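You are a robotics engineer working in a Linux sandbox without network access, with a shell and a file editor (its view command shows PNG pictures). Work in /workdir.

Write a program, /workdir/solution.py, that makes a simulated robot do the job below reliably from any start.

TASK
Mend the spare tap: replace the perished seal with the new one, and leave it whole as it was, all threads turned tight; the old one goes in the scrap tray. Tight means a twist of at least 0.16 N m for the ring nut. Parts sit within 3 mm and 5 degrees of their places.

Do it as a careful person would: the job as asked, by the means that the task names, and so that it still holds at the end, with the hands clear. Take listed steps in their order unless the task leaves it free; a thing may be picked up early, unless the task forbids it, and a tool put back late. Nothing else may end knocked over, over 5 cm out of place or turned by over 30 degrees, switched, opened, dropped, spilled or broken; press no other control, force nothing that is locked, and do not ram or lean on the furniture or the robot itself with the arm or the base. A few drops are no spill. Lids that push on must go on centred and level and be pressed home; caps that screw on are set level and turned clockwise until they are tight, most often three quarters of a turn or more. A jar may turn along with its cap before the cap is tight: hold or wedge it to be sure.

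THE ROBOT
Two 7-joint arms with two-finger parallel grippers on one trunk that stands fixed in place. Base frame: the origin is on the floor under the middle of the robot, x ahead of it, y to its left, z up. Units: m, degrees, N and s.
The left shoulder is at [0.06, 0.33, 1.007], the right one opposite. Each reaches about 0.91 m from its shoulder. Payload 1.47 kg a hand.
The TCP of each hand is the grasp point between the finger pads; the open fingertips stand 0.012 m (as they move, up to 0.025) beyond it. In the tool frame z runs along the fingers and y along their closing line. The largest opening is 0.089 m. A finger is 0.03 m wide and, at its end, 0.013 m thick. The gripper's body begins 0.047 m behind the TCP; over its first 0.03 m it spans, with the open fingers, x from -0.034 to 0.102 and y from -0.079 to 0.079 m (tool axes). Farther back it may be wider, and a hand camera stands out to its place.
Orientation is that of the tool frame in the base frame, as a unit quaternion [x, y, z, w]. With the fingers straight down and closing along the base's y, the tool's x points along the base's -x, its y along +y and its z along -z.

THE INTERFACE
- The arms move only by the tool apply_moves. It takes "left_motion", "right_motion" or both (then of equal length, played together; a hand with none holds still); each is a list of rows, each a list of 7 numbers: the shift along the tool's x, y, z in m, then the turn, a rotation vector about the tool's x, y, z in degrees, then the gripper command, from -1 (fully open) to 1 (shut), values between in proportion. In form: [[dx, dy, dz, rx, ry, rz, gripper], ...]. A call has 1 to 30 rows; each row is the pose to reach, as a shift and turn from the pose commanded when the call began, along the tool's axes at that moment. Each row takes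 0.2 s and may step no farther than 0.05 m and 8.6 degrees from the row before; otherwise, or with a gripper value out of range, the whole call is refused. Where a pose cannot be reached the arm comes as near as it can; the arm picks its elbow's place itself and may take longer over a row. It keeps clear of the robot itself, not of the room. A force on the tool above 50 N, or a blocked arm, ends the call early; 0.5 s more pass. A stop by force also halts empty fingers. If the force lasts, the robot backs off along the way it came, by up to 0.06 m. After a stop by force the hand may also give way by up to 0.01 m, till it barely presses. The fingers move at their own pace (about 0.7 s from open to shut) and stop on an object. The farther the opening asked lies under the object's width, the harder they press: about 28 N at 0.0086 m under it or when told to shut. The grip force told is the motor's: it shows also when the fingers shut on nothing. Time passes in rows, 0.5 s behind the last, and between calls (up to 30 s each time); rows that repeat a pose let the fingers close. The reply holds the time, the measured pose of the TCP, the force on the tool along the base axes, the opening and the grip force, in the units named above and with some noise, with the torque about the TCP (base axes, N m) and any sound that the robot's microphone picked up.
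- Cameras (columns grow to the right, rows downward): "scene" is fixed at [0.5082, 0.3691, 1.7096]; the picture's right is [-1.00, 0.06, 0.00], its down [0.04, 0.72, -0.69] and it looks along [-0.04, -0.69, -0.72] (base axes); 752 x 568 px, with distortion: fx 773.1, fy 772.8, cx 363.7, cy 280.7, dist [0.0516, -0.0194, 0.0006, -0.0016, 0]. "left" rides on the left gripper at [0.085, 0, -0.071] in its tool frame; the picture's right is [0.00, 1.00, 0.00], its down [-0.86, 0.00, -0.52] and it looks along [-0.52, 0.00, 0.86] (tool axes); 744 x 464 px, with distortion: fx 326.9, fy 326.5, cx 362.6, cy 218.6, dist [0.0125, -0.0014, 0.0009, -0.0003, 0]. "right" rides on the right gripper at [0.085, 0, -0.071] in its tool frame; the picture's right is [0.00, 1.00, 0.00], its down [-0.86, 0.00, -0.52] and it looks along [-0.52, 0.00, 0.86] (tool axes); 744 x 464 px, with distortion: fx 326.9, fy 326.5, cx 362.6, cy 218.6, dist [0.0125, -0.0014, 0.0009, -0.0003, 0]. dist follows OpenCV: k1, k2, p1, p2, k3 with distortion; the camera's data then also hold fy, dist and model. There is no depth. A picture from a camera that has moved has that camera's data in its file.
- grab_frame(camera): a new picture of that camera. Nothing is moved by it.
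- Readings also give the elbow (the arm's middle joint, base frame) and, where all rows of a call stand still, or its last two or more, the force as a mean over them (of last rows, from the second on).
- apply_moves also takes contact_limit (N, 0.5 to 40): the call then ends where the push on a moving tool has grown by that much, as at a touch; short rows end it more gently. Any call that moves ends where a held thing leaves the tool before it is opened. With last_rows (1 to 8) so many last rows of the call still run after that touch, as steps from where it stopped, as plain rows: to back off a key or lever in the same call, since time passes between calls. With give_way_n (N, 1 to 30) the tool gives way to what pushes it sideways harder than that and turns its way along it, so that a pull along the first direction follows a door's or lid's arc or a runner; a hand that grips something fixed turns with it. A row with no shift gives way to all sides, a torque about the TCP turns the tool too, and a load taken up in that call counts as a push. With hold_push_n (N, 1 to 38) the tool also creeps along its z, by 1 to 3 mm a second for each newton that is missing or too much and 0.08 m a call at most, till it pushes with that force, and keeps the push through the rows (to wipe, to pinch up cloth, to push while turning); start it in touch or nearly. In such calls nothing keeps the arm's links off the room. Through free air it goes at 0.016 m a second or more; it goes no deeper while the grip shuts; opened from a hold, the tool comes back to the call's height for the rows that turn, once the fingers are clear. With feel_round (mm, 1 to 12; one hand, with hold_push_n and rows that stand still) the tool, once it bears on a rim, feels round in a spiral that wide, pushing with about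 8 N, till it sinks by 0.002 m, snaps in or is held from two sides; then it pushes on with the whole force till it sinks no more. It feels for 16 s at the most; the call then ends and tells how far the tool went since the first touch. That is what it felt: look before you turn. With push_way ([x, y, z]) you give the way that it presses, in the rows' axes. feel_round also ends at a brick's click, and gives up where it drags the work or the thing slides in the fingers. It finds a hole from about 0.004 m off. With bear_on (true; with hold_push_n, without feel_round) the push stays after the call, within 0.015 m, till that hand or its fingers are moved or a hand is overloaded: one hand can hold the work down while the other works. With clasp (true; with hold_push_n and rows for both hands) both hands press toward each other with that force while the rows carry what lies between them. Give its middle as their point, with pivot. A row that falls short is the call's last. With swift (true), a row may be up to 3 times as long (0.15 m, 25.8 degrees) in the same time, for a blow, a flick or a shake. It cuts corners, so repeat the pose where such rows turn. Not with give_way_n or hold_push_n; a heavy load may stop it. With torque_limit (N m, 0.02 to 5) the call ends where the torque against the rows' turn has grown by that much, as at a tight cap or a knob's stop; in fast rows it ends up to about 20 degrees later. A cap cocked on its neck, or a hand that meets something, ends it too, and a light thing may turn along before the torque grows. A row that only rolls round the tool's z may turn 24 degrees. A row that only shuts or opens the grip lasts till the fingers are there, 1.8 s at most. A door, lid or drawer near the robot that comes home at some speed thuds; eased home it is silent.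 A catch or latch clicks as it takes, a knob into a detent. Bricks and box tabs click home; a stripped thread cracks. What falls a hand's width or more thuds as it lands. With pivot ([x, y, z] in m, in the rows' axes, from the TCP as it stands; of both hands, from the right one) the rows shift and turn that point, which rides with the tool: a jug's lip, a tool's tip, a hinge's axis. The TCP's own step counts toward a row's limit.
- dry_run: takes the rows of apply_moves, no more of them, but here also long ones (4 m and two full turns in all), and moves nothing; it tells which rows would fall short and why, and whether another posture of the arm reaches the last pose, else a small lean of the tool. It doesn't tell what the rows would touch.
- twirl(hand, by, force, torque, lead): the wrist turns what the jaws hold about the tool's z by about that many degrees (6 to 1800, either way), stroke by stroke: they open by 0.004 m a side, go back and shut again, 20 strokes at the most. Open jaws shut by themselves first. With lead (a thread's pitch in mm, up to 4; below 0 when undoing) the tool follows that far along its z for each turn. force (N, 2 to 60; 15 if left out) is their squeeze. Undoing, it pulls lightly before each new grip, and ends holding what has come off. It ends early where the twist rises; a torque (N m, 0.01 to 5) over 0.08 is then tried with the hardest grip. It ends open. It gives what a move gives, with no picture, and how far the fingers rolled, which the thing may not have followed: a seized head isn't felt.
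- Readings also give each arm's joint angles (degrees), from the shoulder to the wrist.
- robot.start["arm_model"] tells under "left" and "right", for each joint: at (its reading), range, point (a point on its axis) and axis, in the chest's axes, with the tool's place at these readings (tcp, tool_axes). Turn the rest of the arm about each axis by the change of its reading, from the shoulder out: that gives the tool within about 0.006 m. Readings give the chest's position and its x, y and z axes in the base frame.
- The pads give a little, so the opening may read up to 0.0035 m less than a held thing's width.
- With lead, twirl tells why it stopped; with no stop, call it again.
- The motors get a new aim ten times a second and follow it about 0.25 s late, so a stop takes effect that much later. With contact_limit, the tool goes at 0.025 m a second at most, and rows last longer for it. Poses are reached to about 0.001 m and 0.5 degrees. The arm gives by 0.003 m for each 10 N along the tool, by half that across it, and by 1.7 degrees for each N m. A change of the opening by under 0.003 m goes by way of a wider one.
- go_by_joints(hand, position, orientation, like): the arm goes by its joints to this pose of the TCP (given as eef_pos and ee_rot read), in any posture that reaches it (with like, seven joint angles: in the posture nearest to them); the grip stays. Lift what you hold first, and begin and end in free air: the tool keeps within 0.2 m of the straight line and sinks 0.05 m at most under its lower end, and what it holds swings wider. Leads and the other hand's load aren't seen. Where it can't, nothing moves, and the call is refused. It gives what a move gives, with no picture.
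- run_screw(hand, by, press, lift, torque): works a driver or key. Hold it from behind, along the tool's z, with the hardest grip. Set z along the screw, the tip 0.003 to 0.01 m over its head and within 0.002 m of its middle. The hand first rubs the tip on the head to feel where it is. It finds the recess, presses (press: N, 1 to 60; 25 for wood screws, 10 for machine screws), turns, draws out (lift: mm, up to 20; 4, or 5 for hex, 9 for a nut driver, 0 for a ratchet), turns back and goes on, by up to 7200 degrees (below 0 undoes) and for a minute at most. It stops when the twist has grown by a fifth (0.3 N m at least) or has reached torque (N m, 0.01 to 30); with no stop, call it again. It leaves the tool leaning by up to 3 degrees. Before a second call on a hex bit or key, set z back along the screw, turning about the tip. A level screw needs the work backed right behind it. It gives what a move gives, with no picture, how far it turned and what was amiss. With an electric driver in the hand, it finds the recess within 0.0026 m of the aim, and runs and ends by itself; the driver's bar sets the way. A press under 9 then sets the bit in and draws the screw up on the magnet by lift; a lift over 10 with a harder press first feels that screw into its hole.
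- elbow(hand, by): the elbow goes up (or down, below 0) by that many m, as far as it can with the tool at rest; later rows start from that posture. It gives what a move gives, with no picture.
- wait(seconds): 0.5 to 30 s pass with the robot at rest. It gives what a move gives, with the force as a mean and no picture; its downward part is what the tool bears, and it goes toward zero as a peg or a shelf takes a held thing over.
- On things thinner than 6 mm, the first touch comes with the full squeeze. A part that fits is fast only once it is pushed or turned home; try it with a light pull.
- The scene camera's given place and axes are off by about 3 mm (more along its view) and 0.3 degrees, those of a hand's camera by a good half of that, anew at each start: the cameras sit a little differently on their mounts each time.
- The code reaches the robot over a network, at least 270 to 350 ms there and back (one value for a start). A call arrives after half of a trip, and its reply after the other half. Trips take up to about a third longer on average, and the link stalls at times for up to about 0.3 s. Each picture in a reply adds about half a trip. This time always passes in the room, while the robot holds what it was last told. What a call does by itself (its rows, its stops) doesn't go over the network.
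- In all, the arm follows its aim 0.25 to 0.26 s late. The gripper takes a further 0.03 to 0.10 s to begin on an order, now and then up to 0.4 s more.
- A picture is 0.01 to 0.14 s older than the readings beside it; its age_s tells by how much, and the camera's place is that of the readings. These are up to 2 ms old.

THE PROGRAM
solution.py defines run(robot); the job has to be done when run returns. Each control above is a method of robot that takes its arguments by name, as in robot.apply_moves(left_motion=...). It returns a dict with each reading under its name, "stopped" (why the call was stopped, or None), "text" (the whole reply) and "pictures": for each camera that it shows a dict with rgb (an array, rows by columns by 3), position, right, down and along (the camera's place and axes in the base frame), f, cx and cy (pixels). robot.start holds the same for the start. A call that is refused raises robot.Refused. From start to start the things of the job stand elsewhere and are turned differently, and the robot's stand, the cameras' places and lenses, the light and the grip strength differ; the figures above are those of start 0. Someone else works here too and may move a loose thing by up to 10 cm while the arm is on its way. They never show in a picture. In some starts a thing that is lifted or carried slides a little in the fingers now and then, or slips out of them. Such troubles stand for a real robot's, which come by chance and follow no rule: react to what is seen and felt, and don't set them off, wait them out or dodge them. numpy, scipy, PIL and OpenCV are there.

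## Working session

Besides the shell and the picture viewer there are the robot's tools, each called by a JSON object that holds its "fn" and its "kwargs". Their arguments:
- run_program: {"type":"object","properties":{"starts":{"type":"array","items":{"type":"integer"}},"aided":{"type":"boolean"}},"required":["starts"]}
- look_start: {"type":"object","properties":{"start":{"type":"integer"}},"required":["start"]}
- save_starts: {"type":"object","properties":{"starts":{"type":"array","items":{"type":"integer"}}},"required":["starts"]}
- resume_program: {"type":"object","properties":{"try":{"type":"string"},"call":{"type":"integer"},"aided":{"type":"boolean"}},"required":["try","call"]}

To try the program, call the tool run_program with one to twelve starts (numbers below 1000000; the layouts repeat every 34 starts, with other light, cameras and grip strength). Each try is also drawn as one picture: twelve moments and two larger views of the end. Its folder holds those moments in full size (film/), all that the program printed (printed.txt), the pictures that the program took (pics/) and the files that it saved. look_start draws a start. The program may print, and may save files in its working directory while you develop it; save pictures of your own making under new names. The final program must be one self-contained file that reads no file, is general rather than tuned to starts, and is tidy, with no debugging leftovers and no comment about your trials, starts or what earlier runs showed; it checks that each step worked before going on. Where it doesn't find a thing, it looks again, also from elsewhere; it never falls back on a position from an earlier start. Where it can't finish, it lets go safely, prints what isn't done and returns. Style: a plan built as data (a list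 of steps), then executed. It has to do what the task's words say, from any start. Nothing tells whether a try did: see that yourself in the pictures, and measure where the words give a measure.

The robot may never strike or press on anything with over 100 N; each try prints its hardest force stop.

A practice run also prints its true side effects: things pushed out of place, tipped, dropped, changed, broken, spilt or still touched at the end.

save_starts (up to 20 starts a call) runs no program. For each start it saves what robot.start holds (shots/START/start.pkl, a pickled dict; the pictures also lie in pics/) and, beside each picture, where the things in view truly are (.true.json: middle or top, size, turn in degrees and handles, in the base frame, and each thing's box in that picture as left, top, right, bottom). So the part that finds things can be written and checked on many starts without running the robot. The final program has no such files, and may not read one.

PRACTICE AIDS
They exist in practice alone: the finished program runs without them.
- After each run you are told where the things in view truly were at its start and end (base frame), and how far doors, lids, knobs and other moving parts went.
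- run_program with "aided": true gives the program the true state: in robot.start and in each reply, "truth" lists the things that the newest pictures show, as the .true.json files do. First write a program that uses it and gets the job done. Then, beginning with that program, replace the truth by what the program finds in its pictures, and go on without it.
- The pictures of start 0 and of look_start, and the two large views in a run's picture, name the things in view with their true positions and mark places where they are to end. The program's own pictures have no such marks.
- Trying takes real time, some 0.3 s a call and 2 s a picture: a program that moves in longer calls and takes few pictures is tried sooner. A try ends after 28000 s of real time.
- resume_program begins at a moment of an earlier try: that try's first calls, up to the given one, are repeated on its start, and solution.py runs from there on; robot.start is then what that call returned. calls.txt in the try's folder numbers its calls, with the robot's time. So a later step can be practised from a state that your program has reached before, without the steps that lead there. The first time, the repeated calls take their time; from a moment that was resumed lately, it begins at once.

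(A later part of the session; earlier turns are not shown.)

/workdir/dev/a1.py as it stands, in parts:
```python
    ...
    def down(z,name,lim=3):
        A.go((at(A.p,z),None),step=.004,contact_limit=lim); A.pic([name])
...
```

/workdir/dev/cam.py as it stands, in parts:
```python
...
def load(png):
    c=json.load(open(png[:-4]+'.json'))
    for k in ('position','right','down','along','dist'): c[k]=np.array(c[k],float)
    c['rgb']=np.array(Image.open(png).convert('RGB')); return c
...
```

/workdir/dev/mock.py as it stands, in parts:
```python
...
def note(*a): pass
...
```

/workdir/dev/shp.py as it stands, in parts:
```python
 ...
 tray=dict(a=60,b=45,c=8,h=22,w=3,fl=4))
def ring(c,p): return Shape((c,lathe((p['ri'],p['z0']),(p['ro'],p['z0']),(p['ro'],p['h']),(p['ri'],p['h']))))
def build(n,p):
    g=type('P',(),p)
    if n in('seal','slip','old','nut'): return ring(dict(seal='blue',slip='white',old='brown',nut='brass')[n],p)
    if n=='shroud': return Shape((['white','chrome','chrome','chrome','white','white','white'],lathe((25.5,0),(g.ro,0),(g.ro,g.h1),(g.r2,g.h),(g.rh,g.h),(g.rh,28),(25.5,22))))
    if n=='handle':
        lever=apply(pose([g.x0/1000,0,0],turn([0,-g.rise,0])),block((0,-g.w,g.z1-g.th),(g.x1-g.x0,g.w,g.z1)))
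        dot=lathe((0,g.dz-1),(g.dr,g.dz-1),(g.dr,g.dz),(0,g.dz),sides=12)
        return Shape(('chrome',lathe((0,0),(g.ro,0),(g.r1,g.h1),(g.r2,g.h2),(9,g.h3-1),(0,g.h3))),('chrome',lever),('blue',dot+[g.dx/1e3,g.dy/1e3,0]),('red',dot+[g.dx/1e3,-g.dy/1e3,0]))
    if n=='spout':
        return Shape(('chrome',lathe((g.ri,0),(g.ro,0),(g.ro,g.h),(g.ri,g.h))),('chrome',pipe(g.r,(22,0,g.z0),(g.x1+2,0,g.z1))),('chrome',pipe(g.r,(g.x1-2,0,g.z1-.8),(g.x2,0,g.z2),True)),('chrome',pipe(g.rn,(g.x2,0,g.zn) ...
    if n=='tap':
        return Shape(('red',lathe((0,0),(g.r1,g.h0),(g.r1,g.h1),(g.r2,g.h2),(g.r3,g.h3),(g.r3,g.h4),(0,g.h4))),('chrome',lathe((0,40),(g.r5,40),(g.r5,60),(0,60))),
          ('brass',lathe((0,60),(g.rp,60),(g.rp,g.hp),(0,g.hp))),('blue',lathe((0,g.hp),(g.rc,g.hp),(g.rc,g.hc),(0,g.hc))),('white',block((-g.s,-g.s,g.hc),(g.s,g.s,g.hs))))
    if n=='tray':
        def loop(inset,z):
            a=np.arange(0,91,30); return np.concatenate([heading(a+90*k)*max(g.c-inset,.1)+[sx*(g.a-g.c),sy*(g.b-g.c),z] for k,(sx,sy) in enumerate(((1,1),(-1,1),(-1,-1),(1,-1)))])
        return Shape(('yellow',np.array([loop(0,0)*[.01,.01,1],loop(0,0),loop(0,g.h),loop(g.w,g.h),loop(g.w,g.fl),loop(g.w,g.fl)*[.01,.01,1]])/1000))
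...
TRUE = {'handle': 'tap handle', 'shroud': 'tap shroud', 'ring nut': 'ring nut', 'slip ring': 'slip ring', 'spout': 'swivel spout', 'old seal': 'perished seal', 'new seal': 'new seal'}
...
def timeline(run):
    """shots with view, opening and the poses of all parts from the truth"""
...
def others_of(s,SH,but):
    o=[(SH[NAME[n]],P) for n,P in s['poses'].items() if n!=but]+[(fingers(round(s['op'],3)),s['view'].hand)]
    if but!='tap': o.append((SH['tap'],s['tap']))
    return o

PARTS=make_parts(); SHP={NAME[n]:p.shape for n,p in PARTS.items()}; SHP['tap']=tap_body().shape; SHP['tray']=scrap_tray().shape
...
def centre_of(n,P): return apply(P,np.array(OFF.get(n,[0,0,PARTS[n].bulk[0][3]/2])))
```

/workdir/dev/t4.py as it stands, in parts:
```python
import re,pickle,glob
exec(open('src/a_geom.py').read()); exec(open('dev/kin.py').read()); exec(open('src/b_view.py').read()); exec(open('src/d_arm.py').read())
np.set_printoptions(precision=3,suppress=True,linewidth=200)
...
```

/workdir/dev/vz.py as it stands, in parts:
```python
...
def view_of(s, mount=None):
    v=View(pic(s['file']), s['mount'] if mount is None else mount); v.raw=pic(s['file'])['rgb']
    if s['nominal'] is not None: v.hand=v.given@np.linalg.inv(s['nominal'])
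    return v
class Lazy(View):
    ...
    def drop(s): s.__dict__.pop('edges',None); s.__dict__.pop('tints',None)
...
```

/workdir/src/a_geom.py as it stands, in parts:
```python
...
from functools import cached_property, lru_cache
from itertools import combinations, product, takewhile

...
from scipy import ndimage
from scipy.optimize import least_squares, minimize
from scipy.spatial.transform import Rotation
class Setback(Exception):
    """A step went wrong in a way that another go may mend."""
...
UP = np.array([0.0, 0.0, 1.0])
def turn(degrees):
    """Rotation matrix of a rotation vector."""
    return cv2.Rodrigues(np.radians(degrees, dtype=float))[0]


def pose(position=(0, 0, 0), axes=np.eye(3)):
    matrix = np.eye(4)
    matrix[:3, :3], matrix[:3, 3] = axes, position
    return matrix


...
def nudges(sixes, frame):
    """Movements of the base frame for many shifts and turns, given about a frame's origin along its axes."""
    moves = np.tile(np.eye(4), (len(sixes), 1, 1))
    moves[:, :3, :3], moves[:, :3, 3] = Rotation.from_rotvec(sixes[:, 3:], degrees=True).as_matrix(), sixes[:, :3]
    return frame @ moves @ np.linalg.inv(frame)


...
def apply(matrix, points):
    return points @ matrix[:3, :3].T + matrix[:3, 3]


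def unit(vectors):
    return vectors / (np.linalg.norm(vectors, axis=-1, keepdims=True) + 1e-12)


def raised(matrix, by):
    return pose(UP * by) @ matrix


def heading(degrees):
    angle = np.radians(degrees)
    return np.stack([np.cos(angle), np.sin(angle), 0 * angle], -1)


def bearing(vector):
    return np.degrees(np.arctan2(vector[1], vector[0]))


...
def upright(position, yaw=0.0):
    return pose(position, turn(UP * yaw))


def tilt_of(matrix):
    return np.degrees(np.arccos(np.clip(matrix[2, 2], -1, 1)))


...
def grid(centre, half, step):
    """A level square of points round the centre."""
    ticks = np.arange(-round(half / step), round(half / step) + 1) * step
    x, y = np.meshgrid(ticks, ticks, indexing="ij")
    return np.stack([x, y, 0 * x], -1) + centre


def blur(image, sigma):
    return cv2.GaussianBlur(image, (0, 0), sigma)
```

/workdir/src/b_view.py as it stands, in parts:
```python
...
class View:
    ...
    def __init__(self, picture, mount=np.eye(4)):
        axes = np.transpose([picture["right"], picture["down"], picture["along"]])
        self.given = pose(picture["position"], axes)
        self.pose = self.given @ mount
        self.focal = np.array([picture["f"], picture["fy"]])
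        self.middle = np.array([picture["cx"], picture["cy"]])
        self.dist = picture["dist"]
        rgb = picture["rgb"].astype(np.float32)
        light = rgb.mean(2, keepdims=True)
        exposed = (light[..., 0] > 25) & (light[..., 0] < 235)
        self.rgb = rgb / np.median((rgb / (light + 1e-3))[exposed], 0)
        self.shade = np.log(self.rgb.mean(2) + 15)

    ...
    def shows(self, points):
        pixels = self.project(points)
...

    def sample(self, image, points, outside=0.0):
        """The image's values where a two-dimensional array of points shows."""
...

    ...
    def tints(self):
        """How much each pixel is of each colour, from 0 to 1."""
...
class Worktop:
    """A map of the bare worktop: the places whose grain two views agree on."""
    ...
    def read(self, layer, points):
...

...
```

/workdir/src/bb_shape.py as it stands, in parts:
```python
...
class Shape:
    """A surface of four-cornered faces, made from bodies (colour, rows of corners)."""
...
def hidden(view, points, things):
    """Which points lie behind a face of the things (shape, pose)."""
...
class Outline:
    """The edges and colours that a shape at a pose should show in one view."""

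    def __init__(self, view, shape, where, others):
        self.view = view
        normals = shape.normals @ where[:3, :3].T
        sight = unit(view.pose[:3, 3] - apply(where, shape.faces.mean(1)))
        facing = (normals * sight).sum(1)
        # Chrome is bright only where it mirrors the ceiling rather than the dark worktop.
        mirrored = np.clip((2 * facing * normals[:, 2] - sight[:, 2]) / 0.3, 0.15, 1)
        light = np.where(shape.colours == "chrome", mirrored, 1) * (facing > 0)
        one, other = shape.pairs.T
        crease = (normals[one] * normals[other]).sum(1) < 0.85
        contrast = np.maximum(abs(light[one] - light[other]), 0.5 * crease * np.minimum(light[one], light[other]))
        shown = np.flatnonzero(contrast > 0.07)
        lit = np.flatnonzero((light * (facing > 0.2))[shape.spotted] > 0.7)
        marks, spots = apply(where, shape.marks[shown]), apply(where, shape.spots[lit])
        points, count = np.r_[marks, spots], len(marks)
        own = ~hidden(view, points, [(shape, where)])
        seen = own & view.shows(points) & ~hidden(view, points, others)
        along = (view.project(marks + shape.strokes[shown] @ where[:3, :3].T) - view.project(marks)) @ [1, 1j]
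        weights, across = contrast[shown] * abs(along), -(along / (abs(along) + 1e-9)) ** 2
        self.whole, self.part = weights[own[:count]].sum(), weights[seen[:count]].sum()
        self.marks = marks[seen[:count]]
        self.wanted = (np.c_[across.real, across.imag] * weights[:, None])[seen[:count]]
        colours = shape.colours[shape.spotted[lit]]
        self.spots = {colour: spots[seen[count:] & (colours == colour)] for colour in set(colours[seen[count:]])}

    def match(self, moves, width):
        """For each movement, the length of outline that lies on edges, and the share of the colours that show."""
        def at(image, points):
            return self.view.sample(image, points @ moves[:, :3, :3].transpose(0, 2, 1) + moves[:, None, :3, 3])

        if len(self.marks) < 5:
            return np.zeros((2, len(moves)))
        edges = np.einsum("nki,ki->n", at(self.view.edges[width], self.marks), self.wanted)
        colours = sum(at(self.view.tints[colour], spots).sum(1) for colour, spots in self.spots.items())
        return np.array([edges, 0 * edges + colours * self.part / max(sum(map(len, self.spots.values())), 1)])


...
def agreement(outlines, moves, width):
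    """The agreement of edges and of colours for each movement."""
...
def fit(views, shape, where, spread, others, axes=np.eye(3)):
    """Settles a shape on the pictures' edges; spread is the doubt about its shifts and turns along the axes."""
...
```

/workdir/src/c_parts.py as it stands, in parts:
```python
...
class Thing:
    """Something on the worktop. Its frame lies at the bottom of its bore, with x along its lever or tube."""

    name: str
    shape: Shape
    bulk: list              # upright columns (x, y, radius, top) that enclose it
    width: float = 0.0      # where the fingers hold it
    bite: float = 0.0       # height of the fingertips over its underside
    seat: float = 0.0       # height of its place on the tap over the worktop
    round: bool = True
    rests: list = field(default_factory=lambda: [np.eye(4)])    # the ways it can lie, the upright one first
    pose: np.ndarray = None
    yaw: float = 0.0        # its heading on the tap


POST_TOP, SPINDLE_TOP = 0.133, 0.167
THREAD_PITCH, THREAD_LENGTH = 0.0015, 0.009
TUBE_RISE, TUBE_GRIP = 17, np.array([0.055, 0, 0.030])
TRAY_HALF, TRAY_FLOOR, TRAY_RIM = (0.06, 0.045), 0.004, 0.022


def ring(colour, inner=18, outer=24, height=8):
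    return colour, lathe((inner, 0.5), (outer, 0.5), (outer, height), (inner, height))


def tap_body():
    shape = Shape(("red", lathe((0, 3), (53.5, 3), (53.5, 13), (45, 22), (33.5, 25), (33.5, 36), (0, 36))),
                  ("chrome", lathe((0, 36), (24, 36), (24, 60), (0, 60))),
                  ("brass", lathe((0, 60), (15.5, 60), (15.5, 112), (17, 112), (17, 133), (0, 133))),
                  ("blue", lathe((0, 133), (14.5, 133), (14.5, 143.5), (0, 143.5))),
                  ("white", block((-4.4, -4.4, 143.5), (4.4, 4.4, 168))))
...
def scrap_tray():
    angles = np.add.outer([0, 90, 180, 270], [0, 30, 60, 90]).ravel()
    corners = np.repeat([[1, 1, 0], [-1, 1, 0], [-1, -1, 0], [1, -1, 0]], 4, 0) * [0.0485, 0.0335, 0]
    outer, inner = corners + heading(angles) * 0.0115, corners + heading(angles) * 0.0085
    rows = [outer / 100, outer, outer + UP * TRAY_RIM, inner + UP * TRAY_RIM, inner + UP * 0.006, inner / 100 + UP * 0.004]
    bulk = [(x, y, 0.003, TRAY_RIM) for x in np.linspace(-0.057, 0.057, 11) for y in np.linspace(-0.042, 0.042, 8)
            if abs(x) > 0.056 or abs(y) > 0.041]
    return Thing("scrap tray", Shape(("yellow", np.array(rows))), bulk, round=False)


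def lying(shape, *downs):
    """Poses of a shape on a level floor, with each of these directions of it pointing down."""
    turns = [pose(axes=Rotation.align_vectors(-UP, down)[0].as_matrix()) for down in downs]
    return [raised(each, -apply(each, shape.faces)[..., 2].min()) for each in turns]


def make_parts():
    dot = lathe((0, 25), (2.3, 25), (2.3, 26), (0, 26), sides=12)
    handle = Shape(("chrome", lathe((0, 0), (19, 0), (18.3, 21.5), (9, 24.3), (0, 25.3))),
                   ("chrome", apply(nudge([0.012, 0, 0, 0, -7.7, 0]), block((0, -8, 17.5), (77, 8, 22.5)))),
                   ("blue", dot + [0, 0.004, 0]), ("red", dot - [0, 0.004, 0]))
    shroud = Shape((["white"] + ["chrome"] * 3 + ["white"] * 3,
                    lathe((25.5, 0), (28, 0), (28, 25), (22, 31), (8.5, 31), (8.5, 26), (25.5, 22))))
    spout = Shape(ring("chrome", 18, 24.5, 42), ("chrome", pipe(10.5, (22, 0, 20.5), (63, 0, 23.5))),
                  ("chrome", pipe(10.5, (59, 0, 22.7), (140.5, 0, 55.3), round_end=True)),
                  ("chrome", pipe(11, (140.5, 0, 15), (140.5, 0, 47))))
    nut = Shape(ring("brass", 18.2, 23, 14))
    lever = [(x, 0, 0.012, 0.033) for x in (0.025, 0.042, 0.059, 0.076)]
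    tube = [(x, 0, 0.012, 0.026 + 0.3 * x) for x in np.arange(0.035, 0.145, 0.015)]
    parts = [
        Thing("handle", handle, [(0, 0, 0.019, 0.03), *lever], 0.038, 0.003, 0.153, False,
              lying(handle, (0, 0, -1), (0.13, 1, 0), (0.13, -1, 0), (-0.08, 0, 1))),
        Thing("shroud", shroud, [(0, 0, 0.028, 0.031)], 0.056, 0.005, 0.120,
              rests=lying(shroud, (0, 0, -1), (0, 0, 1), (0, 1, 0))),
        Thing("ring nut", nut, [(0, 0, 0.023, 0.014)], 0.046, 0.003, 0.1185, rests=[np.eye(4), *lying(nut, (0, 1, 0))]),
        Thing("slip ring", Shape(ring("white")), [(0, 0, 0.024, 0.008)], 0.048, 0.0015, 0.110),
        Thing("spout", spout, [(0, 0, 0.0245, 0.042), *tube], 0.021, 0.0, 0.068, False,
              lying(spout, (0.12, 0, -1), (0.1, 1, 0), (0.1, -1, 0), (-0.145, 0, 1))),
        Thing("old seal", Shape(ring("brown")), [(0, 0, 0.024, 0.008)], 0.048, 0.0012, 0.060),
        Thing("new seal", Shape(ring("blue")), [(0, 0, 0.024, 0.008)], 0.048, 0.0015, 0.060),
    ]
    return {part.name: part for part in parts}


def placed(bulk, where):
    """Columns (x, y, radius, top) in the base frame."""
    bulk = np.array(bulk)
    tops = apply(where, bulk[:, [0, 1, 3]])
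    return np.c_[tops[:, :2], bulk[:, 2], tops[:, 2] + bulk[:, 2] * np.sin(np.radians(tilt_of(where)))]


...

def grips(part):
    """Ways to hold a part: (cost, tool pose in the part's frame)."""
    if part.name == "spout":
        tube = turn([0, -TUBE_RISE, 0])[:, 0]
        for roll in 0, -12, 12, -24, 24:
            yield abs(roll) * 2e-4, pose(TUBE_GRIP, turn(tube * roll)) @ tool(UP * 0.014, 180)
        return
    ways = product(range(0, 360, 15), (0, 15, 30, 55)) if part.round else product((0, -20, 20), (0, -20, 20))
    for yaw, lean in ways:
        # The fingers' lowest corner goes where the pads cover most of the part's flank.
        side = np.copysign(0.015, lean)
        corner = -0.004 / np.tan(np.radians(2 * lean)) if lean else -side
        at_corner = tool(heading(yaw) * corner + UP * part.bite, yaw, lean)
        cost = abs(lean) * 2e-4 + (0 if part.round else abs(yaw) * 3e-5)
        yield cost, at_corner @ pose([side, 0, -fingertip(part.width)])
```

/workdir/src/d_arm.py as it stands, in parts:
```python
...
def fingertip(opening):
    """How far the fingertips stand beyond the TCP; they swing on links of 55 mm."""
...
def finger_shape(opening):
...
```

```bash
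cd /workdir; sed -i 's/def ring(c,p)/def ring_(c,p)/; s/return ring(dict/return ring_(dict/' dev/shp.py; export OMP_NUM_THREADS=1 OPENBLAS_NUM_THREADS=1; python3 dev/acc.py 016_start44 > /tmp/c1.txt & python3 dev/acc.py 016_start35 > /tmp/c2.txt; wait; cat /tmp/c1.txt /tmp/c2.txt
```

```text
016_start44 tap [-0.61 -0.01 -0.52] 0.0 0.49 0.89
016_start44 shroud [-0.52 -0.08  0.41] 0.0 0.41 0.87
016_start44 handle [-0.5  -0.27  0.06] -0.1 0.47 0.93
016_start44 spout [-2.87 -0.65 -0.37] 0.2 0.43 0.85
016_start44 new seal [-0.39 -0.14 -0.14] 0.0 0.77 0.99
7 handle [ 0.6  1.1 -0.3] 0.9 0.47 | [ 0.6  1.1 -0.3] 0.9 0.47 | 0
8 handle [ 0.1  1.8 -0.6] 0.6 0.55 | [-0.4  2.   1. ] 1.9 0.52 | 0
11 shroud [-0.2 -0.2 -1. ] 0.3 0.52 | [-0.2 -0.2 -0.9] 0.3 0.52 | 0
12 shroud [ 0.4  0.1 -0.1] 0.5 0.61 | [ 0.4  0.1 -0.1] 0.6 0.61 | 0
15 ring nut [-0.8  1.7  1.4] 1.2 0.73 | [-0.8  1.7  1.4] 1.2 0.74 | 0
16 ring nut [-0.9  1.1  1.4] 0.8 0.61 | [-1.   1.1  1.4] 0.8 0.61 | 0
19 slip ring [-0.6 -0.4  0.1] 2.8 0.68 | [-0.5 -0.4  0.1] 2.8 0.68 | 1
20 slip ring [-0.7 -0.2  0.6] 2.4 0.65 | [-0.6 -0.2  0.5] 2.3 0.65 | 1
23 spout [-0.8  1.1 -1.3] 0.5 0.57 | [-0.8  1.2 -1.3] 0.6 0.57 | 1
24 spout [-0.7  1.9 -1.5] 7.5 0.56 | [-0.7  1.9 -1.5] 7.6 0.56 | 8
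27 old seal [-0.6 -0.1 -0.8] 0.9 0.55 | [-0.5 -0.1 -0.8] 0.8 0.55 | 0
28 old seal [-0.8  0.2  0.2] 18.8 0.63 | [-0.7  0.1  0.1] 19.3 0.63 | 20
31 new seal [-0.5 -0.3  0.8] 1.8 0.72 | [-0.4 -0.3  0.7] 1.8 0.72 | 0
32 new seal [-1.   0.6  0.7] 2.5 0.63 | [-1.1  0.6  0.7] 2.5 0.63 | 0
35 spout [-1.3  2.8 -0.9] 7.4 0.55 | [-1.3  2.8 -1. ] 7.4 0.55 | 8
36 spout [-1.1  1.7 -0.7] 1.8 0.55 | [-1.1  1.7 -0.2] 1.8 0.55 | 1
39 slip ring [-1.2 -0.5  0.1] 1.1 0.66 | [-1.2 -0.5  0.2] 1.2 0.66 | 0
40 slip ring [-0.2 -0.4  0.9] 1.3 0.59 | [-0.3 -0.4  1. ] 1.4 0.59 | 0
43 ring nut [-0.3  0.6  0.4] 0.6 0.73 | [-0.3  0.6  0.3] 0.6 0.73 | 0
44 ring nut [-1.5 -0.3  0.7] 1.2 0.68 | [-1.5 -0.3  0.7] 1.2 0.68 | 0
49 shroud [-1.5  0.7 -0.4] 0.1 0.63 | [-1.5  0.7 -0.4] 0.1 0.63 | 0
50 shroud [-0.1 -0.  -0.6] 0.2 0.52 | [-0.2 -0.  -0.6] 0.3 0.52 | 0
53 handle [-0.3  1.5  1.8] 2.4 0.55 | [-0.3  1.5  1.8] 2.4 0.55 | 0
54 handle [ 0.9  1.6 -2.3] 3.3 0.49 | [ 0.2  1.4 -1.1] 1.6 0.46 | 0
016_start35 tap [ 0.22 -0.27 -0.39] 0.0 0.49 0.91
016_start35 shroud [ 0.52 -0.47  0.82] 0.0 0.45 0.86
016_start35 handle [ 0.39 -0.58  0.71] -0.4 0.48 0.94
016_start35 spout [0.31 0.09 0.15] 1.2 0.41 0.89
016_start35 new seal [ 0.02 -0.13  0.67] 0.0 0.81 0.98
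7 handle [-0.6 -0.1 -1.4] 1.1 0.53 | [-0.5 -0.1 -1.4] 1.1 0.53 | 0
8 handle [ 0.6  1.5 -0.9] 1.6 0.56 | [-1.6  0.6  3.5] 3.3 0.55 | 0
11 shroud [ 0.5  1.3 -1.3] 0.3 0.58 | [ 0.5  1.3 -1.3] 0.3 0.58 | 0
12 shroud [ 0.8  0.5 -0.9] 0.5 0.63 | [ 0.8  0.5 -0.9] 0.5 0.63 | 0
15 ring nut [-1.7  0.1 -0. ] 0.9 0.74 | [-1.8  0.1  0.1] 0.9 0.74 | 0
16 ring nut [-0.4 -0.2  0.1] 1.0 0.79 | [-0.4 -0.2  0.1] 1.0 0.79 | 0
19 slip ring [-0.6  1.5  0.1] 2.7 0.68 | [-0.6  1.5  0.1] 2.6 0.68 | 1
20 slip ring [-0.1  1.  -0.2] 2.8 0.71 | [-0.1  1.  -0.2] 2.8 0.71 | 1
23 spout [-0.2  0.2 -1.8] 0.5 0.54 | [-0.1  0.1 -1.2] 0.8 0.54 | 1
24 spout [-0.9 -0.6 -1.6] 7.7 0.53 | [-0.8 -0.6 -1.6] 7.7 0.53 | 8
27 old seal [ 0.4  0.5 -0.2] 0.8 0.58 | [ 0.4  0.4 -0.2] 0.7 0.58 | 0
28 old seal [-0.3  0.8 -0.8] 19.1 0.63 | [-0.2  0.8 -0.9] 19.7 0.63 | 20
31 new seal [-0.2  1.6  0.1] 1.7 0.69 | [-0.1  1.6 -0. ] 1.7 0.68 | 0
32 new seal [-0.3  0.9  0.4] 1.6 0.66 | [-0.3  0.9  0.3] 1.5 0.66 | 0
35 spout [-0.6 -0.5 -1.1] 6.8 0.54 | [-0.7  1.  -1.3] 6.6 0.55 | 7
36 spout [ 0.4  0.3 -1. ] 1.7 0.54 | [ 0.5  0.4 -0.5] 1.7 0.54 | 1
39 slip ring [-0.   0.9  0. ] 1.9 0.74 | [-0.1  0.9  0. ] 2.0 0.74 | 0
40 slip ring [-1.   0.4 -0.3] 2.0 0.67 | [-1.1  0.4 -0.2] 2.1 0.67 | 0
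43 ring nut [-0.5  0.4 -0. ] 1.2 0.77 | [-0.5  0.4 -0. ] 1.2 0.77 | 0
44 ring nut [-0.8  0.6  0.7] 1.4 0.67 | [-0.7  0.6  0.7] 1.3 0.67 | 0
49 shroud [ 1.1  0.2 -1.3] 0.3 0.61 | [ 1.1  0.2 -1.3] 0.3 0.61 | 0
50 shroud [ 0.3  1.4 -1.1] 0.3 0.56 | [ 0.2  1.4 -1. ] 0.4 0.56 | 0
53 handle [-0.7  1.5 -0.9] 1.9 0.6 | [-0.7  1.5 -0.9] 1.9 0.6 | 0
54 handle [-1.   0.5 -0.4] 1.1 0.51 | [-1.   0.5 -0.4] 1.1 0.51 | 0
```

```bash
cd /workdir; cat > dev/acc2.py <<'E'
exec(open('/workdir/dev/shp.py').read())
for r in sys.argv[1:]:
    S=timeline(r); T=S[5]['tap']
    for i,s in enumerate(S):
        k,n,P=s['label']; v=s['view']
        if k!='held' or TRUE[n] not in s['truth']: continue
        o=[(finger_shape(s['op']),v.hand)]
        f=fit([v],PARTS[n].shape,P,[.002,.001,.002,1+2*(n=='spout'),4,1.5*(not PARTS[n].round)],lambda v:o,v.hand[:3,:3])
        t=s['truth'][TRUE[n]]; H=np.linalg.inv(v.hand)
        s['poses'][n]=f.pose; o=others_of(s,SHP,'tap')
        g=fit([v],SHP['tap'],T,[.001,.001,0,0,0,0],lambda v:o)
        print(i,n[:6],'fit y',round(apply(H,centre_of(n,f.pose))[1]*1e3,1),'err',((centre_of(n,f.pose)-t['centre'])*1000@v.hand[:3,:3]).round(1),'tap err',((g.pose-T)[:3,3]*1e3@v.hand[:3,:3]).round(1),round(g.edges,2),round(g.visible,2), 'age',json.load(open(s['file'][:-4]+'.json')).get('age_s'),np.round(t['centre'],3) if n=='ring nut' else ''); v.drop()
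E
export OMP_NUM_THREADS=1 OPENBLAS_NUM_THREADS=1; python3 dev/acc2.py 016_start44 > /tmp/c1.txt & python3 dev/acc2.py 016_start35 > /tmp/c2.txt; wait; cat /tmp/c1.txt /tmp/c2.txt
```

```text
7 handle fit y 1.0 err [ 0.6  1.1 -0.3] tap err [1.1 0.1 0. ] 0.48 0.23 age 0.044 
8 handle fit y 1.0 err [ 0.1  1.8 -0.6] tap err [-0.9  2.8 -0. ] 0.41 0.07 age 0.03 
11 shroud fit y 0.9 err [-0.2 -0.2 -1. ] tap err [-0.1  0.2  0. ] 0.5 0.53 age 0.023 
12 shroud fit y 0.9 err [ 0.4  0.1 -0.1] tap err [-0.3 -0.   0. ] 0.44 0.39 age 0.027 
15 ring n fit y 1.0 err [-0.8  1.7  1.4] tap err [0.4 0.8 0. ] 0.48 0.7 age 0.041 [ 0.59  -0.061  1.084]
16 ring n fit y 1.0 err [-0.9  1.1  1.4] tap err [-0.8  0.5 -0. ] 0.38 0.16 age 0.048 [ 0.498 -0.001  0.986]
19 slip r fit y 0.9 err [-0.6 -0.4  0.1] tap err [-0.2 -0.   0. ] 0.49 0.67 age 0.039 
20 slip r fit y 0.8 err [-0.7 -0.2  0.6] tap err [ 0. -0.  0.] 0.0 0.0 age 0.042 
23 spout fit y -0.1 err [-0.8  1.1 -1.3] tap err [ 0.   0.9 -0.2] 0.47 0.47 age 0.048 
24 spout fit y 0.7 err [-0.7  1.9 -1.5] tap err [-0.3  0.8 -0.2] 0.41 0.36 age 0.047 
27 old se fit y 0.8 err [-0.6 -0.1 -0.8] tap err [-0.3 -0.  -0.4] 0.57 0.78 age 0.025 
28 old se fit y 0.9 err [-0.8  0.2  0.2] tap err [-0.4 -0.2 -0.3] 0.45 0.26 age 0.021 
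31 new se fit y 0.8 err [-0.5 -0.3  0.8] tap err [-0.7  0.7  0. ] 0.38 0.45 age 0.041 
32 new se fit y 0.8 err [-1.   0.6  0.7] tap err [-0.   0.3  0. ] 0.46 0.92 age 0.042 
35 spout fit y 0.8 err [-1.3  2.8 -0.9] tap err [-0.4  1.  -0.2] 0.41 0.35 age 0.029 
36 spout fit y 0.1 err [-1.1  1.7 -0.7] tap err [-0.1  1.1 -0.2] 0.52 0.5 age 0.021 
39 slip r fit y 0.9 err [-1.2 -0.5  0.1] tap err [ 0. -0.  0.] 0.0 0.0 age 0.052 
40 slip r fit y 0.9 err [-0.2 -0.4  0.9] tap err [ 0.1 -0.2 -0. ] 0.52 0.68 age 0.043 
43 ring n fit y 0.9 err [-0.3  0.6  0.4] tap err [-0.7  0.1  0. ] 0.41 0.26 age 0.046 [0.501 0.001 1.01 ]
44 ring n fit y 0.8 err [-1.5 -0.3  0.7] tap err [ 0.1  0.2 -0. ] 0.48 0.66 age 0.028 [ 0.59  -0.061  1.081]
49 shroud fit y 0.9 err [-1.5  0.7 -0.4] tap err [-0.7  0.8  0. ] 0.48 0.12 age 0.034 
50 shroud fit y 0.9 err [-0.1 -0.  -0.6] tap err [ 0.1 -0.  -0. ] 0.52 0.55 age 0.026 
53 handle fit y 1.2 err [-0.3  1.5  1.8] tap err [-1.4  1.   0. ] 0.36 0.06 age 0.035 
54 handle fit y 1.1 err [ 0.9  1.6 -2.3] tap err [ 1.   0.3 -0. ] 0.51 0.23 age 0.046 
7 handle fit y 0.3 err [-0.6 -0.1 -1.4] tap err [ 0.5 -0.2  0. ] 0.53 0.22 age 0.016 
8 handle fit y 0.4 err [ 0.6  1.5 -0.9] tap err [-0.5 -1.  -0. ] 0.49 0.26 age 0.046 
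11 shroud fit y 0.2 err [ 0.5  1.3 -1.3] tap err [1.  0.9 0. ] 0.49 0.56 age 0.019 
12 shroud fit y 0.3 err [ 0.8  0.5 -0.9] tap err [-2.3 -2.4  0. ] 0.43 0.17 age 0.025 
15 ring n fit y 0.2 err [-1.7  0.1 -0. ] tap err [ 0.4 -0.6  0. ] 0.48 0.7 age 0.029 [ 0.49  -0.06   1.082]
16 ring n fit y 0.1 err [-0.4 -0.2  0.1] tap err [-0.4  0.6  0. ] 0.36 0.23 age 0.023 [ 0.595 -0.016  0.985]
19 slip r fit y 0.1 err [-0.6  1.5  0.1] tap err [0.2 0.8 0. ] 0.51 0.68 age 0.017 
20 slip r fit y 0.2 err [-0.1  1.  -0.2] tap err [-3.7  0.1  0. ] 0.49 0.18 age 0.031 
23 spout fit y 0.7 err [-0.2  0.2 -1.8] tap err [-0.  -0.4 -0. ] 0.63 0.5 age 0.03 
24 spout fit y -1.4 err [-0.9 -0.6 -1.6] tap err [0. 0. 0.] 0.0 0.0 age 0.033 
27 old se fit y 0.2 err [ 0.4  0.5 -0.2] tap err [-0.   0.7 -0.1] 0.59 0.78 age 0.048 
28 old se fit y 0.1 err [-0.3  0.8 -0.8] tap err [0.1 0.4 0.1] 0.39 0.45 age 0.036 
31 new se fit y 0.2 err [-0.2  1.6  0.1] tap err [-0.2  0.8  0. ] 0.52 0.01 age 0.021 
32 new se fit y 0.2 err [-0.3  0.9  0.4] tap err [ 1.1  0.7 -0. ] 0.46 0.92 age 0.021 
35 spout fit y -1.4 err [-0.6 -0.5 -1.1] tap err [0. 0. 0.] 0.0 0.0 age 0.043 
36 spout fit y 0.6 err [ 0.4  0.3 -1. ] tap err [ 0.7 -0.6 -0. ] 0.64 0.53 age 0.026 
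39 slip r fit y 0.2 err [-0.   0.9  0. ] tap err [-0.3  2.3  0. ] 0.35 0.29 age 0.038 
40 slip r fit y 0.1 err [-1.   0.4 -0.3] tap err [-0.1  0.5  0. ] 0.49 0.68 age 0.032 
43 ring n fit y 0.1 err [-0.5  0.4 -0. ] tap err [-0.4  1.2  0. ] 0.42 0.27 age 0.032 [ 0.597 -0.016  1.01 ]
44 ring n fit y 0.1 err [-0.8  0.6  0.7] tap err [ 0.8  0.8 -0. ] 0.51 0.64 age 0.017 [ 0.492 -0.059  1.083]
49 shroud fit y 0.2 err [ 1.1  0.2 -1.3] tap err [-1.9 -2.1  0. ] 0.43 0.17 age 0.048 
50 shroud fit y 0.2 err [ 0.3  1.4 -1.1] tap err [ 0.8  1.1 -0. ] 0.52 0.53 age 0.047 
53 handle fit y 0.4 err [-0.7  1.5 -0.9] tap err [-0.5 -0.5  0. ] 0.52 0.27 age 0.044 
54 handle fit y 0.2 err [-1.   0.5 -0.4] tap err [ 0.3 -0.2 -0. ] 0.5 0.23 age 0.016 
```

```bash
cd /workdir; python3 - <<'E'
s=open('src/bb_shape.py').read()
s=s.replace('''    """The edges and colours that a shape at a pose should show in one view."""

    def __init__(self, view, shape, where, others):''','''    """The edges and colours that a shape at a pose should show in one view, with other things before it."""

    def __init__(self, view, shape, where, others=None):''')
s=s.replace('''        own = ~hidden(view, points, [(shape, where)])
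        seen = own & view.shows(points) & ~hidden(view, points, others)
''','''        seen = own = ~hidden(view, points, [(shape, where)])
        if others is not None:
            seen = own & view.shows(points) & ~hidden(view, points, others)
''')
s=s.replace('''    def match(self''','''    def thinned(self):
        """The outline with just enough points for a wide search."""
        weights = np.linalg.norm(self.wanted, axis=1)
        kept = np.searchsorted(np.cumsum(weights), (np.arange(60) + 0.5) / 60 * weights.sum())
        self.marks, self.wanted = self.marks[kept], unit(self.wanted[kept]) * self.part / 60
        self.spots = {colour: spots[::4] for colour, spots in self.spots.items()}
        return self

    def match(self''')
s+='''

def candidates(views, shape, starts, reach):
    """The likeliest distinct poses among the starts, each shifted about the level by up to reach."""
    shifts = grid(np.zeros(3), reach, 0.005).reshape(-1, 3)
    moves = nudges(np.c_[shifts, 0 * shifts], np.eye(4))
    ranked = []
    for where in starts:
        edges, colour = agreement([Outline(view, shape, where).thinned() for view in views], moves, 2)
        merits = edges + 0.4 * colour
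        ranked += [(merits[index], moves[index] @ where) for index in np.argsort(merits)[-40:]]
    kept = []
    for _, where in sorted(ranked, key=lambda each: -each[0]):
        spots = apply(where, shape.spots[:20])
        if all(abs(spots - other).max() > 0.018 for other in kept):
            kept.append(spots)
            yield where
'''
open('src/bb_shape.py','w').write(s)
s=open('src/a_geom.py').read()
s=s.replace("import combinations, product, takewhile","import combinations, islice, product, takewhile").replace("import least_squares, minimize","import least_squares")
open('src/a_geom.py','w').write(s)

s=open('src/c_parts.py').read()
old=s[s.index("def placed("):s.index("def grips(")]
s=s.replace(old,'')
s=s.replace('''    yaw: float = 0.0        # its heading on the tap
''','''    yaw: float = 0.0        # its heading on the tap

    @property
    def middle(self):
        return apply(self.pose, self.shape.middle)

    @property
    def tipped(self):
        return tilt_of(self.pose) > 40

    def columns(self, where):
        """Upright columns (x, y, radius, top) in the base frame that enclose the thing at that pose."""
        if tilt_of(where) > 40:
            return np.insert(apply(where, self.shape.spots[:120]) + UP * 0.002, 2, 0.005, 1)
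        bulk = np.array(self.bulk)
        tops = apply(where, bulk[:, [0, 1, 3]])
        return np.c_[tops[:, :2], bulk[:, 2], tops[:, 2] + bulk[:, 2] * np.sin(np.radians(tilt_of(where)))]
''')
old=s[s.index("def lying("):s.index("def make_parts")]
s=s.replace(old,'''def grounded(shape, axes):
    """The pose that has a shape, so turned, touch a level floor under its middle."""
    return pose(np.r_[-(axes @ shape.middle)[:2], -(shape.faces @ axes[2]).min()], axes)


def lying(shape, *downs):
    """Poses of a shape on the floor, with each of these directions of it pointing down."""
    return [grounded(shape, Rotation.align_vectors(-UP, down)[0].as_matrix()) for down in downs]


''')
s=s.replace('''    return Thing("scrap tray", Shape(("yellow", np.array(rows))), bulk, round=False)''','''    return Thing("scrap tray", Shape(("yellow", np.array(rows))), bulk, round=False)''')
s=s.replace('''    """Ways to hold a part: (cost, tool pose in the part's frame)."""''','''    """Ways to hold an upright part: (cost, tool pose in the part's frame)."""''')
s=s.rstrip()+'''


def pinches(part):
    """Ways to take hold of a part that has fallen over: (width, tool pose in the part's frame)."""
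    if part.name == "handle":
        places = [(0.005, [0.046, 0, 0.025], turn([0, -7.7, 0]) @ turn([90, 0, 0])), (part.width, UP * 0.012, np.eye(3))]
    elif part.name == "spout":
        places = [(part.width, TUBE_GRIP, turn([0, -TUBE_RISE, 0]) @ turn([spin, 0, 0])) for spin in range(0, 180, 15)]
    else:
        places = [(part.width, part.shape.middle * [0, 0, 0.8], turn(UP * spin)) for spin in range(0, 180, 10)]
    for (width, centre, axes), flip, pitch in product(places, (0, 180), range(0, 360, 12)):
        grip = pose(centre, axes @ turn([0, pitch, 0]) @ turn(UP * flip)) @ pose(UP * (0.008 - fingertip(width)))
        x, y, z = apply(np.linalg.inv(grip), part.shape.spots).T
        beside = (abs(x) < 0.018) & (abs(y) > width / 2 + 0.003) & (z < fingertip(width) + 0.003)
        if not beside.any() and z.min() > -0.04:
            yield width, grip


'''
open('src/c_parts.py','w').write(s)
s=open('src/b_view.py').read()
s=s.replace('''        self.dist = picture["dist"]
''','''        self.dist = picture["dist"]
        self.hand = self.opening = None     # of the hand that carries the camera
''')
open('src/b_view.py','w').write(s)
E
cat > src/e_bench.py <<'E'
# ---------------------------------------------------------------- the bench

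class Bench:
    """What is known of the things on the worktop, and how pictures put that right."""

    CONVINCING = 0.6

    def __init__(self):
        self.parts, self.tap, self.tray = make_parts(), tap_body(), scrap_tray()
        self.worktop = None

    @property
    def axis(self):
        """The point of the worktop under the tap's post."""
        return self.tap.pose[:3, 3]

    def things(self, *but):
        every = self.tap, self.tray, *self.parts.values()
        return [thing for thing in every if thing not in but and thing.pose is not None]

    def columns(self, *but):
        return np.concatenate([thing.columns(thing.pose) for thing in self.things(*but)])

    def seat(self, part):
        return upright(self.axis + UP * part.seat, part.yaw)

    def height(self, part):
        return part.pose[2, 3] - self.axis[2]

    def on_post(self, part):
        return np.hypot(*(part.pose[:3, 3] - self.axis)[:2]) < 0.025 and self.height(part) > 0.05

    def seated(self, part):
        """Whether the part lies level at its place; the nut may still be up on its thread."""
        slack = 0.003 + THREAD_LENGTH * (part.name == "ring nut")
        return self.on_post(part) and tilt_of(part.pose) < 5 and self.height(part) < part.seat + slack

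    def in_tray(self, part):
        offset = apply(np.linalg.inv(self.tray.pose), part.middle)
        return (abs(offset[:2]) < np.subtract(TRAY_HALF, 0.02)).all() and offset[2] < 0.015

    def settle(self, views, thing, where, spread, axes=np.eye(3)):
        """Fits a thing near a pose; spread is the doubt in mm and degrees."""
        def others(view):
            return [(each.shape, each.pose) for each in self.things(thing)] + [(finger_shape(view.opening), view.hand)]

        return fit(views, thing.shape, where, np.multiply(spread, [0.001] * 3 + [1] * 3), others, axes)

    def on_worktop(self, views, thing, where):
        """A sighting near a pose on the worktop; the thing may also lean on something."""
        turns = 0 if thing.round and abs(where[2, 2]) > 0.9 else 3
        flat = self.settle(views, thing, where, [3, 3, 0.7, 0, 0, turns])
        if flat.edges > 0.5 or flat.merit < 0.35:
            return flat
        leaning = self.settle(views, thing, raised(flat.pose, 0.003), [3, 3, 3, 8, 8, turns])
        return leaning if leaning.edges > flat.edges + 0.12 and self.possible(thing, leaning.pose) else flat

    def possible(self, thing, where):
        lowest = apply(where, thing.shape.faces)[..., 2].min() - self.axis[2]
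        return -0.003 < lowest < 0.03

    def along_post(self, views, part):
        """A sighting of a part on the post, at its place or caught higher up."""
        was = 0 if part.round else bearing(part.pose[:3, 0])
        home = self.settle(views, part, upright(self.axis + UP * part.seat, was), [0.7, 0.7, 1, 0, 0, 3 * (not part.round)])
        starts = [upright(self.axis + UP * height, was) @ pose(axes=turn(heading(way) * tilt))
                  for height in np.arange(part.seat + 0.003, SPINDLE_TOP + 0.004, 0.004)
                  for tilt, way in ((0, 0), *product([15], range(0, 360, 60)))]
        if home.edges > 0.5 and home.merit > self.CONVINCING:
            return home
        caught = [self.settle(views, part, where, [1.5, 1.5, 2, 5, 5, 3 * (not part.round)])
                  for where in islice(candidates(views, part.shape, starts, 0.005), 4)]
        best = max(caught, key=lambda sighting: sighting.merit)
        return best if best.merit > home.merit + 0.08 and best.pose[2, 3] > home.pose[2, 3] + 0.002 else home

    def accept(self, thing, sighting):
        """Believes a sighting if it is convincing."""
        note("   sighting", thing.name, sighting.pose[:3, 3], round(tilt_of(sighting.pose)), round(bearing(sighting.pose[:3, 0]), 1), np.round([sighting.edges, sighting.colour, sighting.visible, sighting.merit], 2))
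        if sighting.merit < self.CONVINCING:
            return False
        thing.pose = sighting.pose
        return True

    def confirm(self, views, thing):
        """Whether the pictures show the thing about where it was thought to be."""
        if thing.pose is None:
            return False
        if self.on_post(thing):
            return self.accept(thing, self.along_post(views, thing))
        return self.accept(thing, self.on_worktop(views, thing, thing.pose))

    def seek(self, views, thing, centres, reach=0.13):
        """Whether the pictures show the thing, lying in any way, round one of the centres."""
        sightings = []
        for centre in centres:
            showing = [view for view in views if view.shows(centre)]
            starts = [upright(centre, yaw) @ rest for rest in thing.rests
                      for yaw in ([0] if thing.round and abs(rest[2, 2]) > 0.9 else range(0, 360, 6))]
            if showing:
                wheres = islice(candidates(showing, thing.shape, starts, reach), 8 // len(centres) + 1)
                sightings += [self.on_worktop(showing, thing, where) for where in wheres]
        return bool(sightings) and self.accept(thing, max(sightings, key=lambda sighting: sighting.merit))

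    def take_stock(self, views, stand):
        """Finds the tap with the parts on it, and maps the worktop round it."""
        parts = self.parts
        self.tap.pose = upright(stand)
        for name, spread in ("tap", 5), ("shroud", 1.5):
            thing = parts.get(name, self.tap)
            sighting = self.settle(views, thing, self.seat(thing), [spread, spread, 0, 0, 0, 0])
            self.tap.pose = raised(sighting.pose, -thing.seat)
        for part in parts.values():
            if part.round and part.name != "new seal":
                part.pose = self.seat(part)
        for part in parts["handle"], parts["spout"]:
            starts = [self.seat(part) @ upright(0, yaw) for yaw in range(0, 360, 5)]
            where = next(candidates(views[1::2], part.shape, starts, 0))
            if not self.accept(part, self.settle(views, part, where, [0.5, 0.5, 0.5, 0, 0, 2])):
                raise Setback(f"the tap's {part.name} is not to be seen")
            part.yaw = bearing(part.pose[:3, 0])
            part.pose = self.seat(part)
        self.tap.pose = upright(self.axis, parts["spout"].yaw)
        for thing in self.tray, parts["new seal"]:
            rough = max(self.axis + grid(np.zeros(3), 0.4, 0.01).reshape(-1, 3), key=len)
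        self.worktop = Worktop(views, self.axis)
E
```

```text
(no output)
```

```bash
cd /workdir; python3 - <<'E'
s=open('src/e_bench.py').read()
old=s[s.index("    def seek("):s.index("    def take_stock")]
s=s.replace(old,'''    def seek(self, views, thing, centre, reach):
        """Whether the pictures show the thing, lying in any way, round that point of the worktop."""
        views = [view for view in views if view.shows(centre)]
        starts = [upright(centre, yaw) @ rest for rest in thing.rests
                  for yaw in ([0] if thing.round and abs(rest[2, 2]) > 0.9 else range(0, 360, 6))]
        sightings = [self.on_worktop(views, thing, where)
                     for where in islice(candidates(views, thing.shape, starts, reach), 8 * bool(views))]
        return bool(views) and self.accept(thing, max(sightings, key=lambda sighting: sighting.merit))

''')
old=s[s.index("        for thing in self.tray, parts"):]
s=s.replace(old,'''        points = grid(self.axis + UP * 0.008, 0.4, 0.004)
        for thing in self.tray, parts["new seal"]:
            shades = np.sort([view.sample(view.tints[thing.shape.colours[0]], points) for view in views], 0)
            peak = points.reshape(-1, 3)[blur(shades[-3], 5).argmax()]
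            self.seek(views, thing, peak - UP * 0.008, 0.03)
        self.worktop = Worktop(views, self.axis)
''')
open('src/e_bench.py','w').write(s)
E
cat > dev/tseek.py <<'E'
exec(open('/workdir/dev/shp.py').read())
import time
def note(*a): LAST[:]=a
LAST=[]
def bench_for(s):
    b=Bench(); b.tap.pose=s['tap']; b.tray.pose=s['tray']
    for n,P in s['poses'].items(): b.parts[n].pose=P; b.parts[n].yaw=bearing(s['tap'][:3,0])+90*(n=='handle')
    s['view'].opening=s['op']; return b
if __name__=='__main__':
  for r in sys.argv[2:]:
    S=timeline(r)
    for s in S: s['view'].opening=s['op']
    if sys.argv[1]=='stock':
        t=time.time(); V=[view_of(s,S[6]['mount']) for s in S[:6]]
        for v,s in zip(V,S): v.hand=s['view'].hand; v.opening=.089
        b=Bench(); b.take_stock(V,S[0]['tap'][:3,3]+[.006,-.005,0])
        print(r,(b.axis-S[0]['tap'][:3,3])*1e3,b.parts['spout'].yaw,b.parts['handle'].yaw,b.tray.pose[:3,3],bearing(b.tray.pose[:3,0]),S[5]['tray'][:2,3],bearing(S[5]['tray'][:3,0]),(b.parts['new seal'].pose-S[5]['poses']['new seal'])[:3,3]*1e3,round(time.time()-t))
    if sys.argv[1]=='confirm':
        for i,s in enumerate(S):
            k,n,P=s['label']
            if k!='locate': continue
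            b=bench_for(s); p=b.parts[n]; T=p.pose.copy(); t=time.time()
            if s['kind'][n]=='table': p.pose=pose([.003,-.002,0])@T
            ok=b.confirm([s['view']],p); line=f"{i} {n} {s['kind'][n]} {ok} {((LAST[2]-T[:3,3])*1e3).round(1)} {LAST[3]} {LAST[5]} {time.time()-t:.0f}s"
            if s['kind'][n]=='table':   # absent from the post, or from a bare spot
                p.pose=pose(s['view'].hand[:3,1]*[.05,.05,0])@T; b.confirm([s['view']],p); line+=f' | absent {LAST[5]}'
            print(line,flush=True); s['view'].drop()
    if sys.argv[1]=='seek':
        for i,s in enumerate(S):
            v=s['view']
            if s['label'][0]!='locate' or i%2: continue
            c=v.pose[:3,3]+(v.pose[:3,2]-.2*v.pose[:3,1])*((.9-v.pose[2,3])/(v.pose[:3,2]-.2*v.pose[:3,1])[2]); out=[]
            for n in PARTS:
                b=bench_for(s); p=b.parts[n]; T=p.pose.copy(); t=time.time()
                there=s['kind'][n] in('table','tipped') and abs(p.middle-c)[:2].max()<.13 and v.shows(p.middle)
                if not there and (i%6 or s['kind'][n]=='table' and v.shows(p.middle)): continue
                ok=b.seek([v],p,c,.13); e=np.linalg.norm(LAST[2]-T[:3,3])*1e3
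                out.append(f"{'+' if there else '-'}{n}:{LAST[5]}"+(f' e{e:.0f} t{LAST[3]}' if there or ok else '')+(' !!' if ok!=there else ''))
            print(i,*out,flush=True); v.drop()
E
export OMP_NUM_THREADS=1 OPENBLAS_NUM_THREADS=1; python3 dev/tseek.py stock 016_start44 016_start35 016_start67 014_start58 > /tmp/c1.txt 2>&1 & python3 dev/tseek.py confirm 016_start35 > /tmp/c2.txt 2>&1; wait; cat /tmp/c1.txt /tmp/c2.txt
```

```text
016_start44 [-0.4979 -0.0243  0.    ] 90.95080447127232 179.93820241939983 [ 0.614  -0.2694  0.9002] 117.70832981747213 [ 0.615 -0.27 ] -62.0 [-0.4114 -0.1386 -0.1355] 30
016_start35 [ 0.6133 -0.3346  0.    ] 90.5507586608625 179.59080114412566 [ 0.509  -0.2171  0.9007] -34.55032160304044 [ 0.509 -0.217] 146.0 [-0.1279 -0.1926  0.374 ] 30
016_start67 [ 0.1996 -1.0475  0.    ] 91.21375429906126 179.82923892357024 [ 0.5813 -0.2351  0.9007] 102.96233454683711 [ 0.581 -0.234] -77.0 [ 0.3549 -1.0173  0.7705] 33
014_start58 [ 0.777  -0.3706  0.    ] 135.51822047692414 -134.92557399406707 [0.7046 0.201  0.9001] -27.343071993169644 [0.704 0.201] -26.999999999999993 [ 0.8628 -0.3365  0.1849] 38
6 handle seat True [0.5 0.1 1.6] 0 [0.52 0.82 1.   0.84] 1s
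9 handle table True [ 1.  -0.6  0.1] 0 [0.7  0.98 1.   1.09] 1s | absent [0.09 0.   1.   0.09]
10 shroud seat True [ 0.7 -0.3  0.8] 0 [0.55 0.97 0.86 0.94] 1s
13 shroud table True [ 1.1 -0.1  1.3] 0 [0.64 0.87 1.   0.99] 1s | absent [0.05 0.05 0.97 0.07]
14 ring nut seat True [ 0.9 -0.5  0.9] 0 [0.67 0.98 0.75 1.06] 1s
17 ring nut table False [ 5.8 -2.2 -0.1] 0 [0.42 0.12 1.   0.46] 1s | absent [0.07 0.   1.   0.07]
18 slip ring seat True [1.7 1.3 1.9] 0 [0.58 0.93 0.67 0.95] 1s
21 slip ring table True [ 0.7 -0.2  0.8] 0 [0.78 0.99 1.   1.18] 1s | absent [0.1  0.01 1.   0.1 ]
22 spout seat True [-2.2 -3.6  2.8] 6 [0.57 0.99 0.8  0.97] 6s
25 spout table True [ 1.1  0.1 -0.4] 7 [0.51 0.78 1.   0.82] 1s | absent [0.09 0.11 0.75 0.13]
26 old seal seat True [ 5.1  3.1 41.6] 6 [0.35 0.92 0.69 0.71] 2s
29 old seal table True [ 1.  -0.6  0.5] 0 [0.6  0.65 1.   0.86] 1s | absent [0.2  0.07 0.51 0.18]
30 new seal table True [0.5 0.5 1.2] 0 [0.85 1.   1.   1.25] 1s | absent [0.08 0.01 1.   0.08]
33 new seal seat True [1.7 0.1 0.4] 0 [0.69 0.8  0.68 1.01] 1s
34 spout table True [ 1.1 -0.  -0.1] 7 [0.5  0.79 1.   0.82] 1s | absent [0.13 0.22 0.75 0.22]
37 spout seat True [ 0.4 -0.1  1.2] 0 [0.52 0.88 0.81 0.87] 1s
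38 slip ring table True [ 0.7 -0.2  0.9] 0 [0.82 0.96 1.   1.21] 1s | absent [0.08 0.02 1.   0.09]
41 slip ring seat True [0.5 1.4 2.7] 0 [0.63 0.96 0.66 1.01] 1s
42 ring nut table True [ 0.7 -0.9 -0.1] 0 [0.69 0.22 1.   0.78] 1s | absent [0.13 0.04 1.   0.15]
45 ring nut post True [ 1.2 -0.3  1.4] 1 [0.75 0.78 0.8  1.06] 3s
46 ring nut post True [ 0.2 -0.7 -0.3] 1 [0.75 0.8  0.8  1.07] 3s
47 ring nut seat True [ 0.6 -0.3  1.5] 0 [0.66 0.93 0.75 1.03] 1s
48 shroud table True [ 1.5 -0.7  1.3] 0 [0.62 0.87 1.   0.96] 1s | absent [0.05 0.05 1.   0.07]
51 shroud seat True [ 0.9 -0.3  1. ] 0 [0.57 0.97 0.87 0.96] 1s
52 handle table True [ 1.3 -0.5  0.7] 0 [0.7  0.98 1.   1.1 ] 1s | absent [0.09 0.01 1.   0.09]
55 handle seat True [ 0.5 -0.1  1.2] 0 [0.54 0.82 1.   0.87] 1s
```

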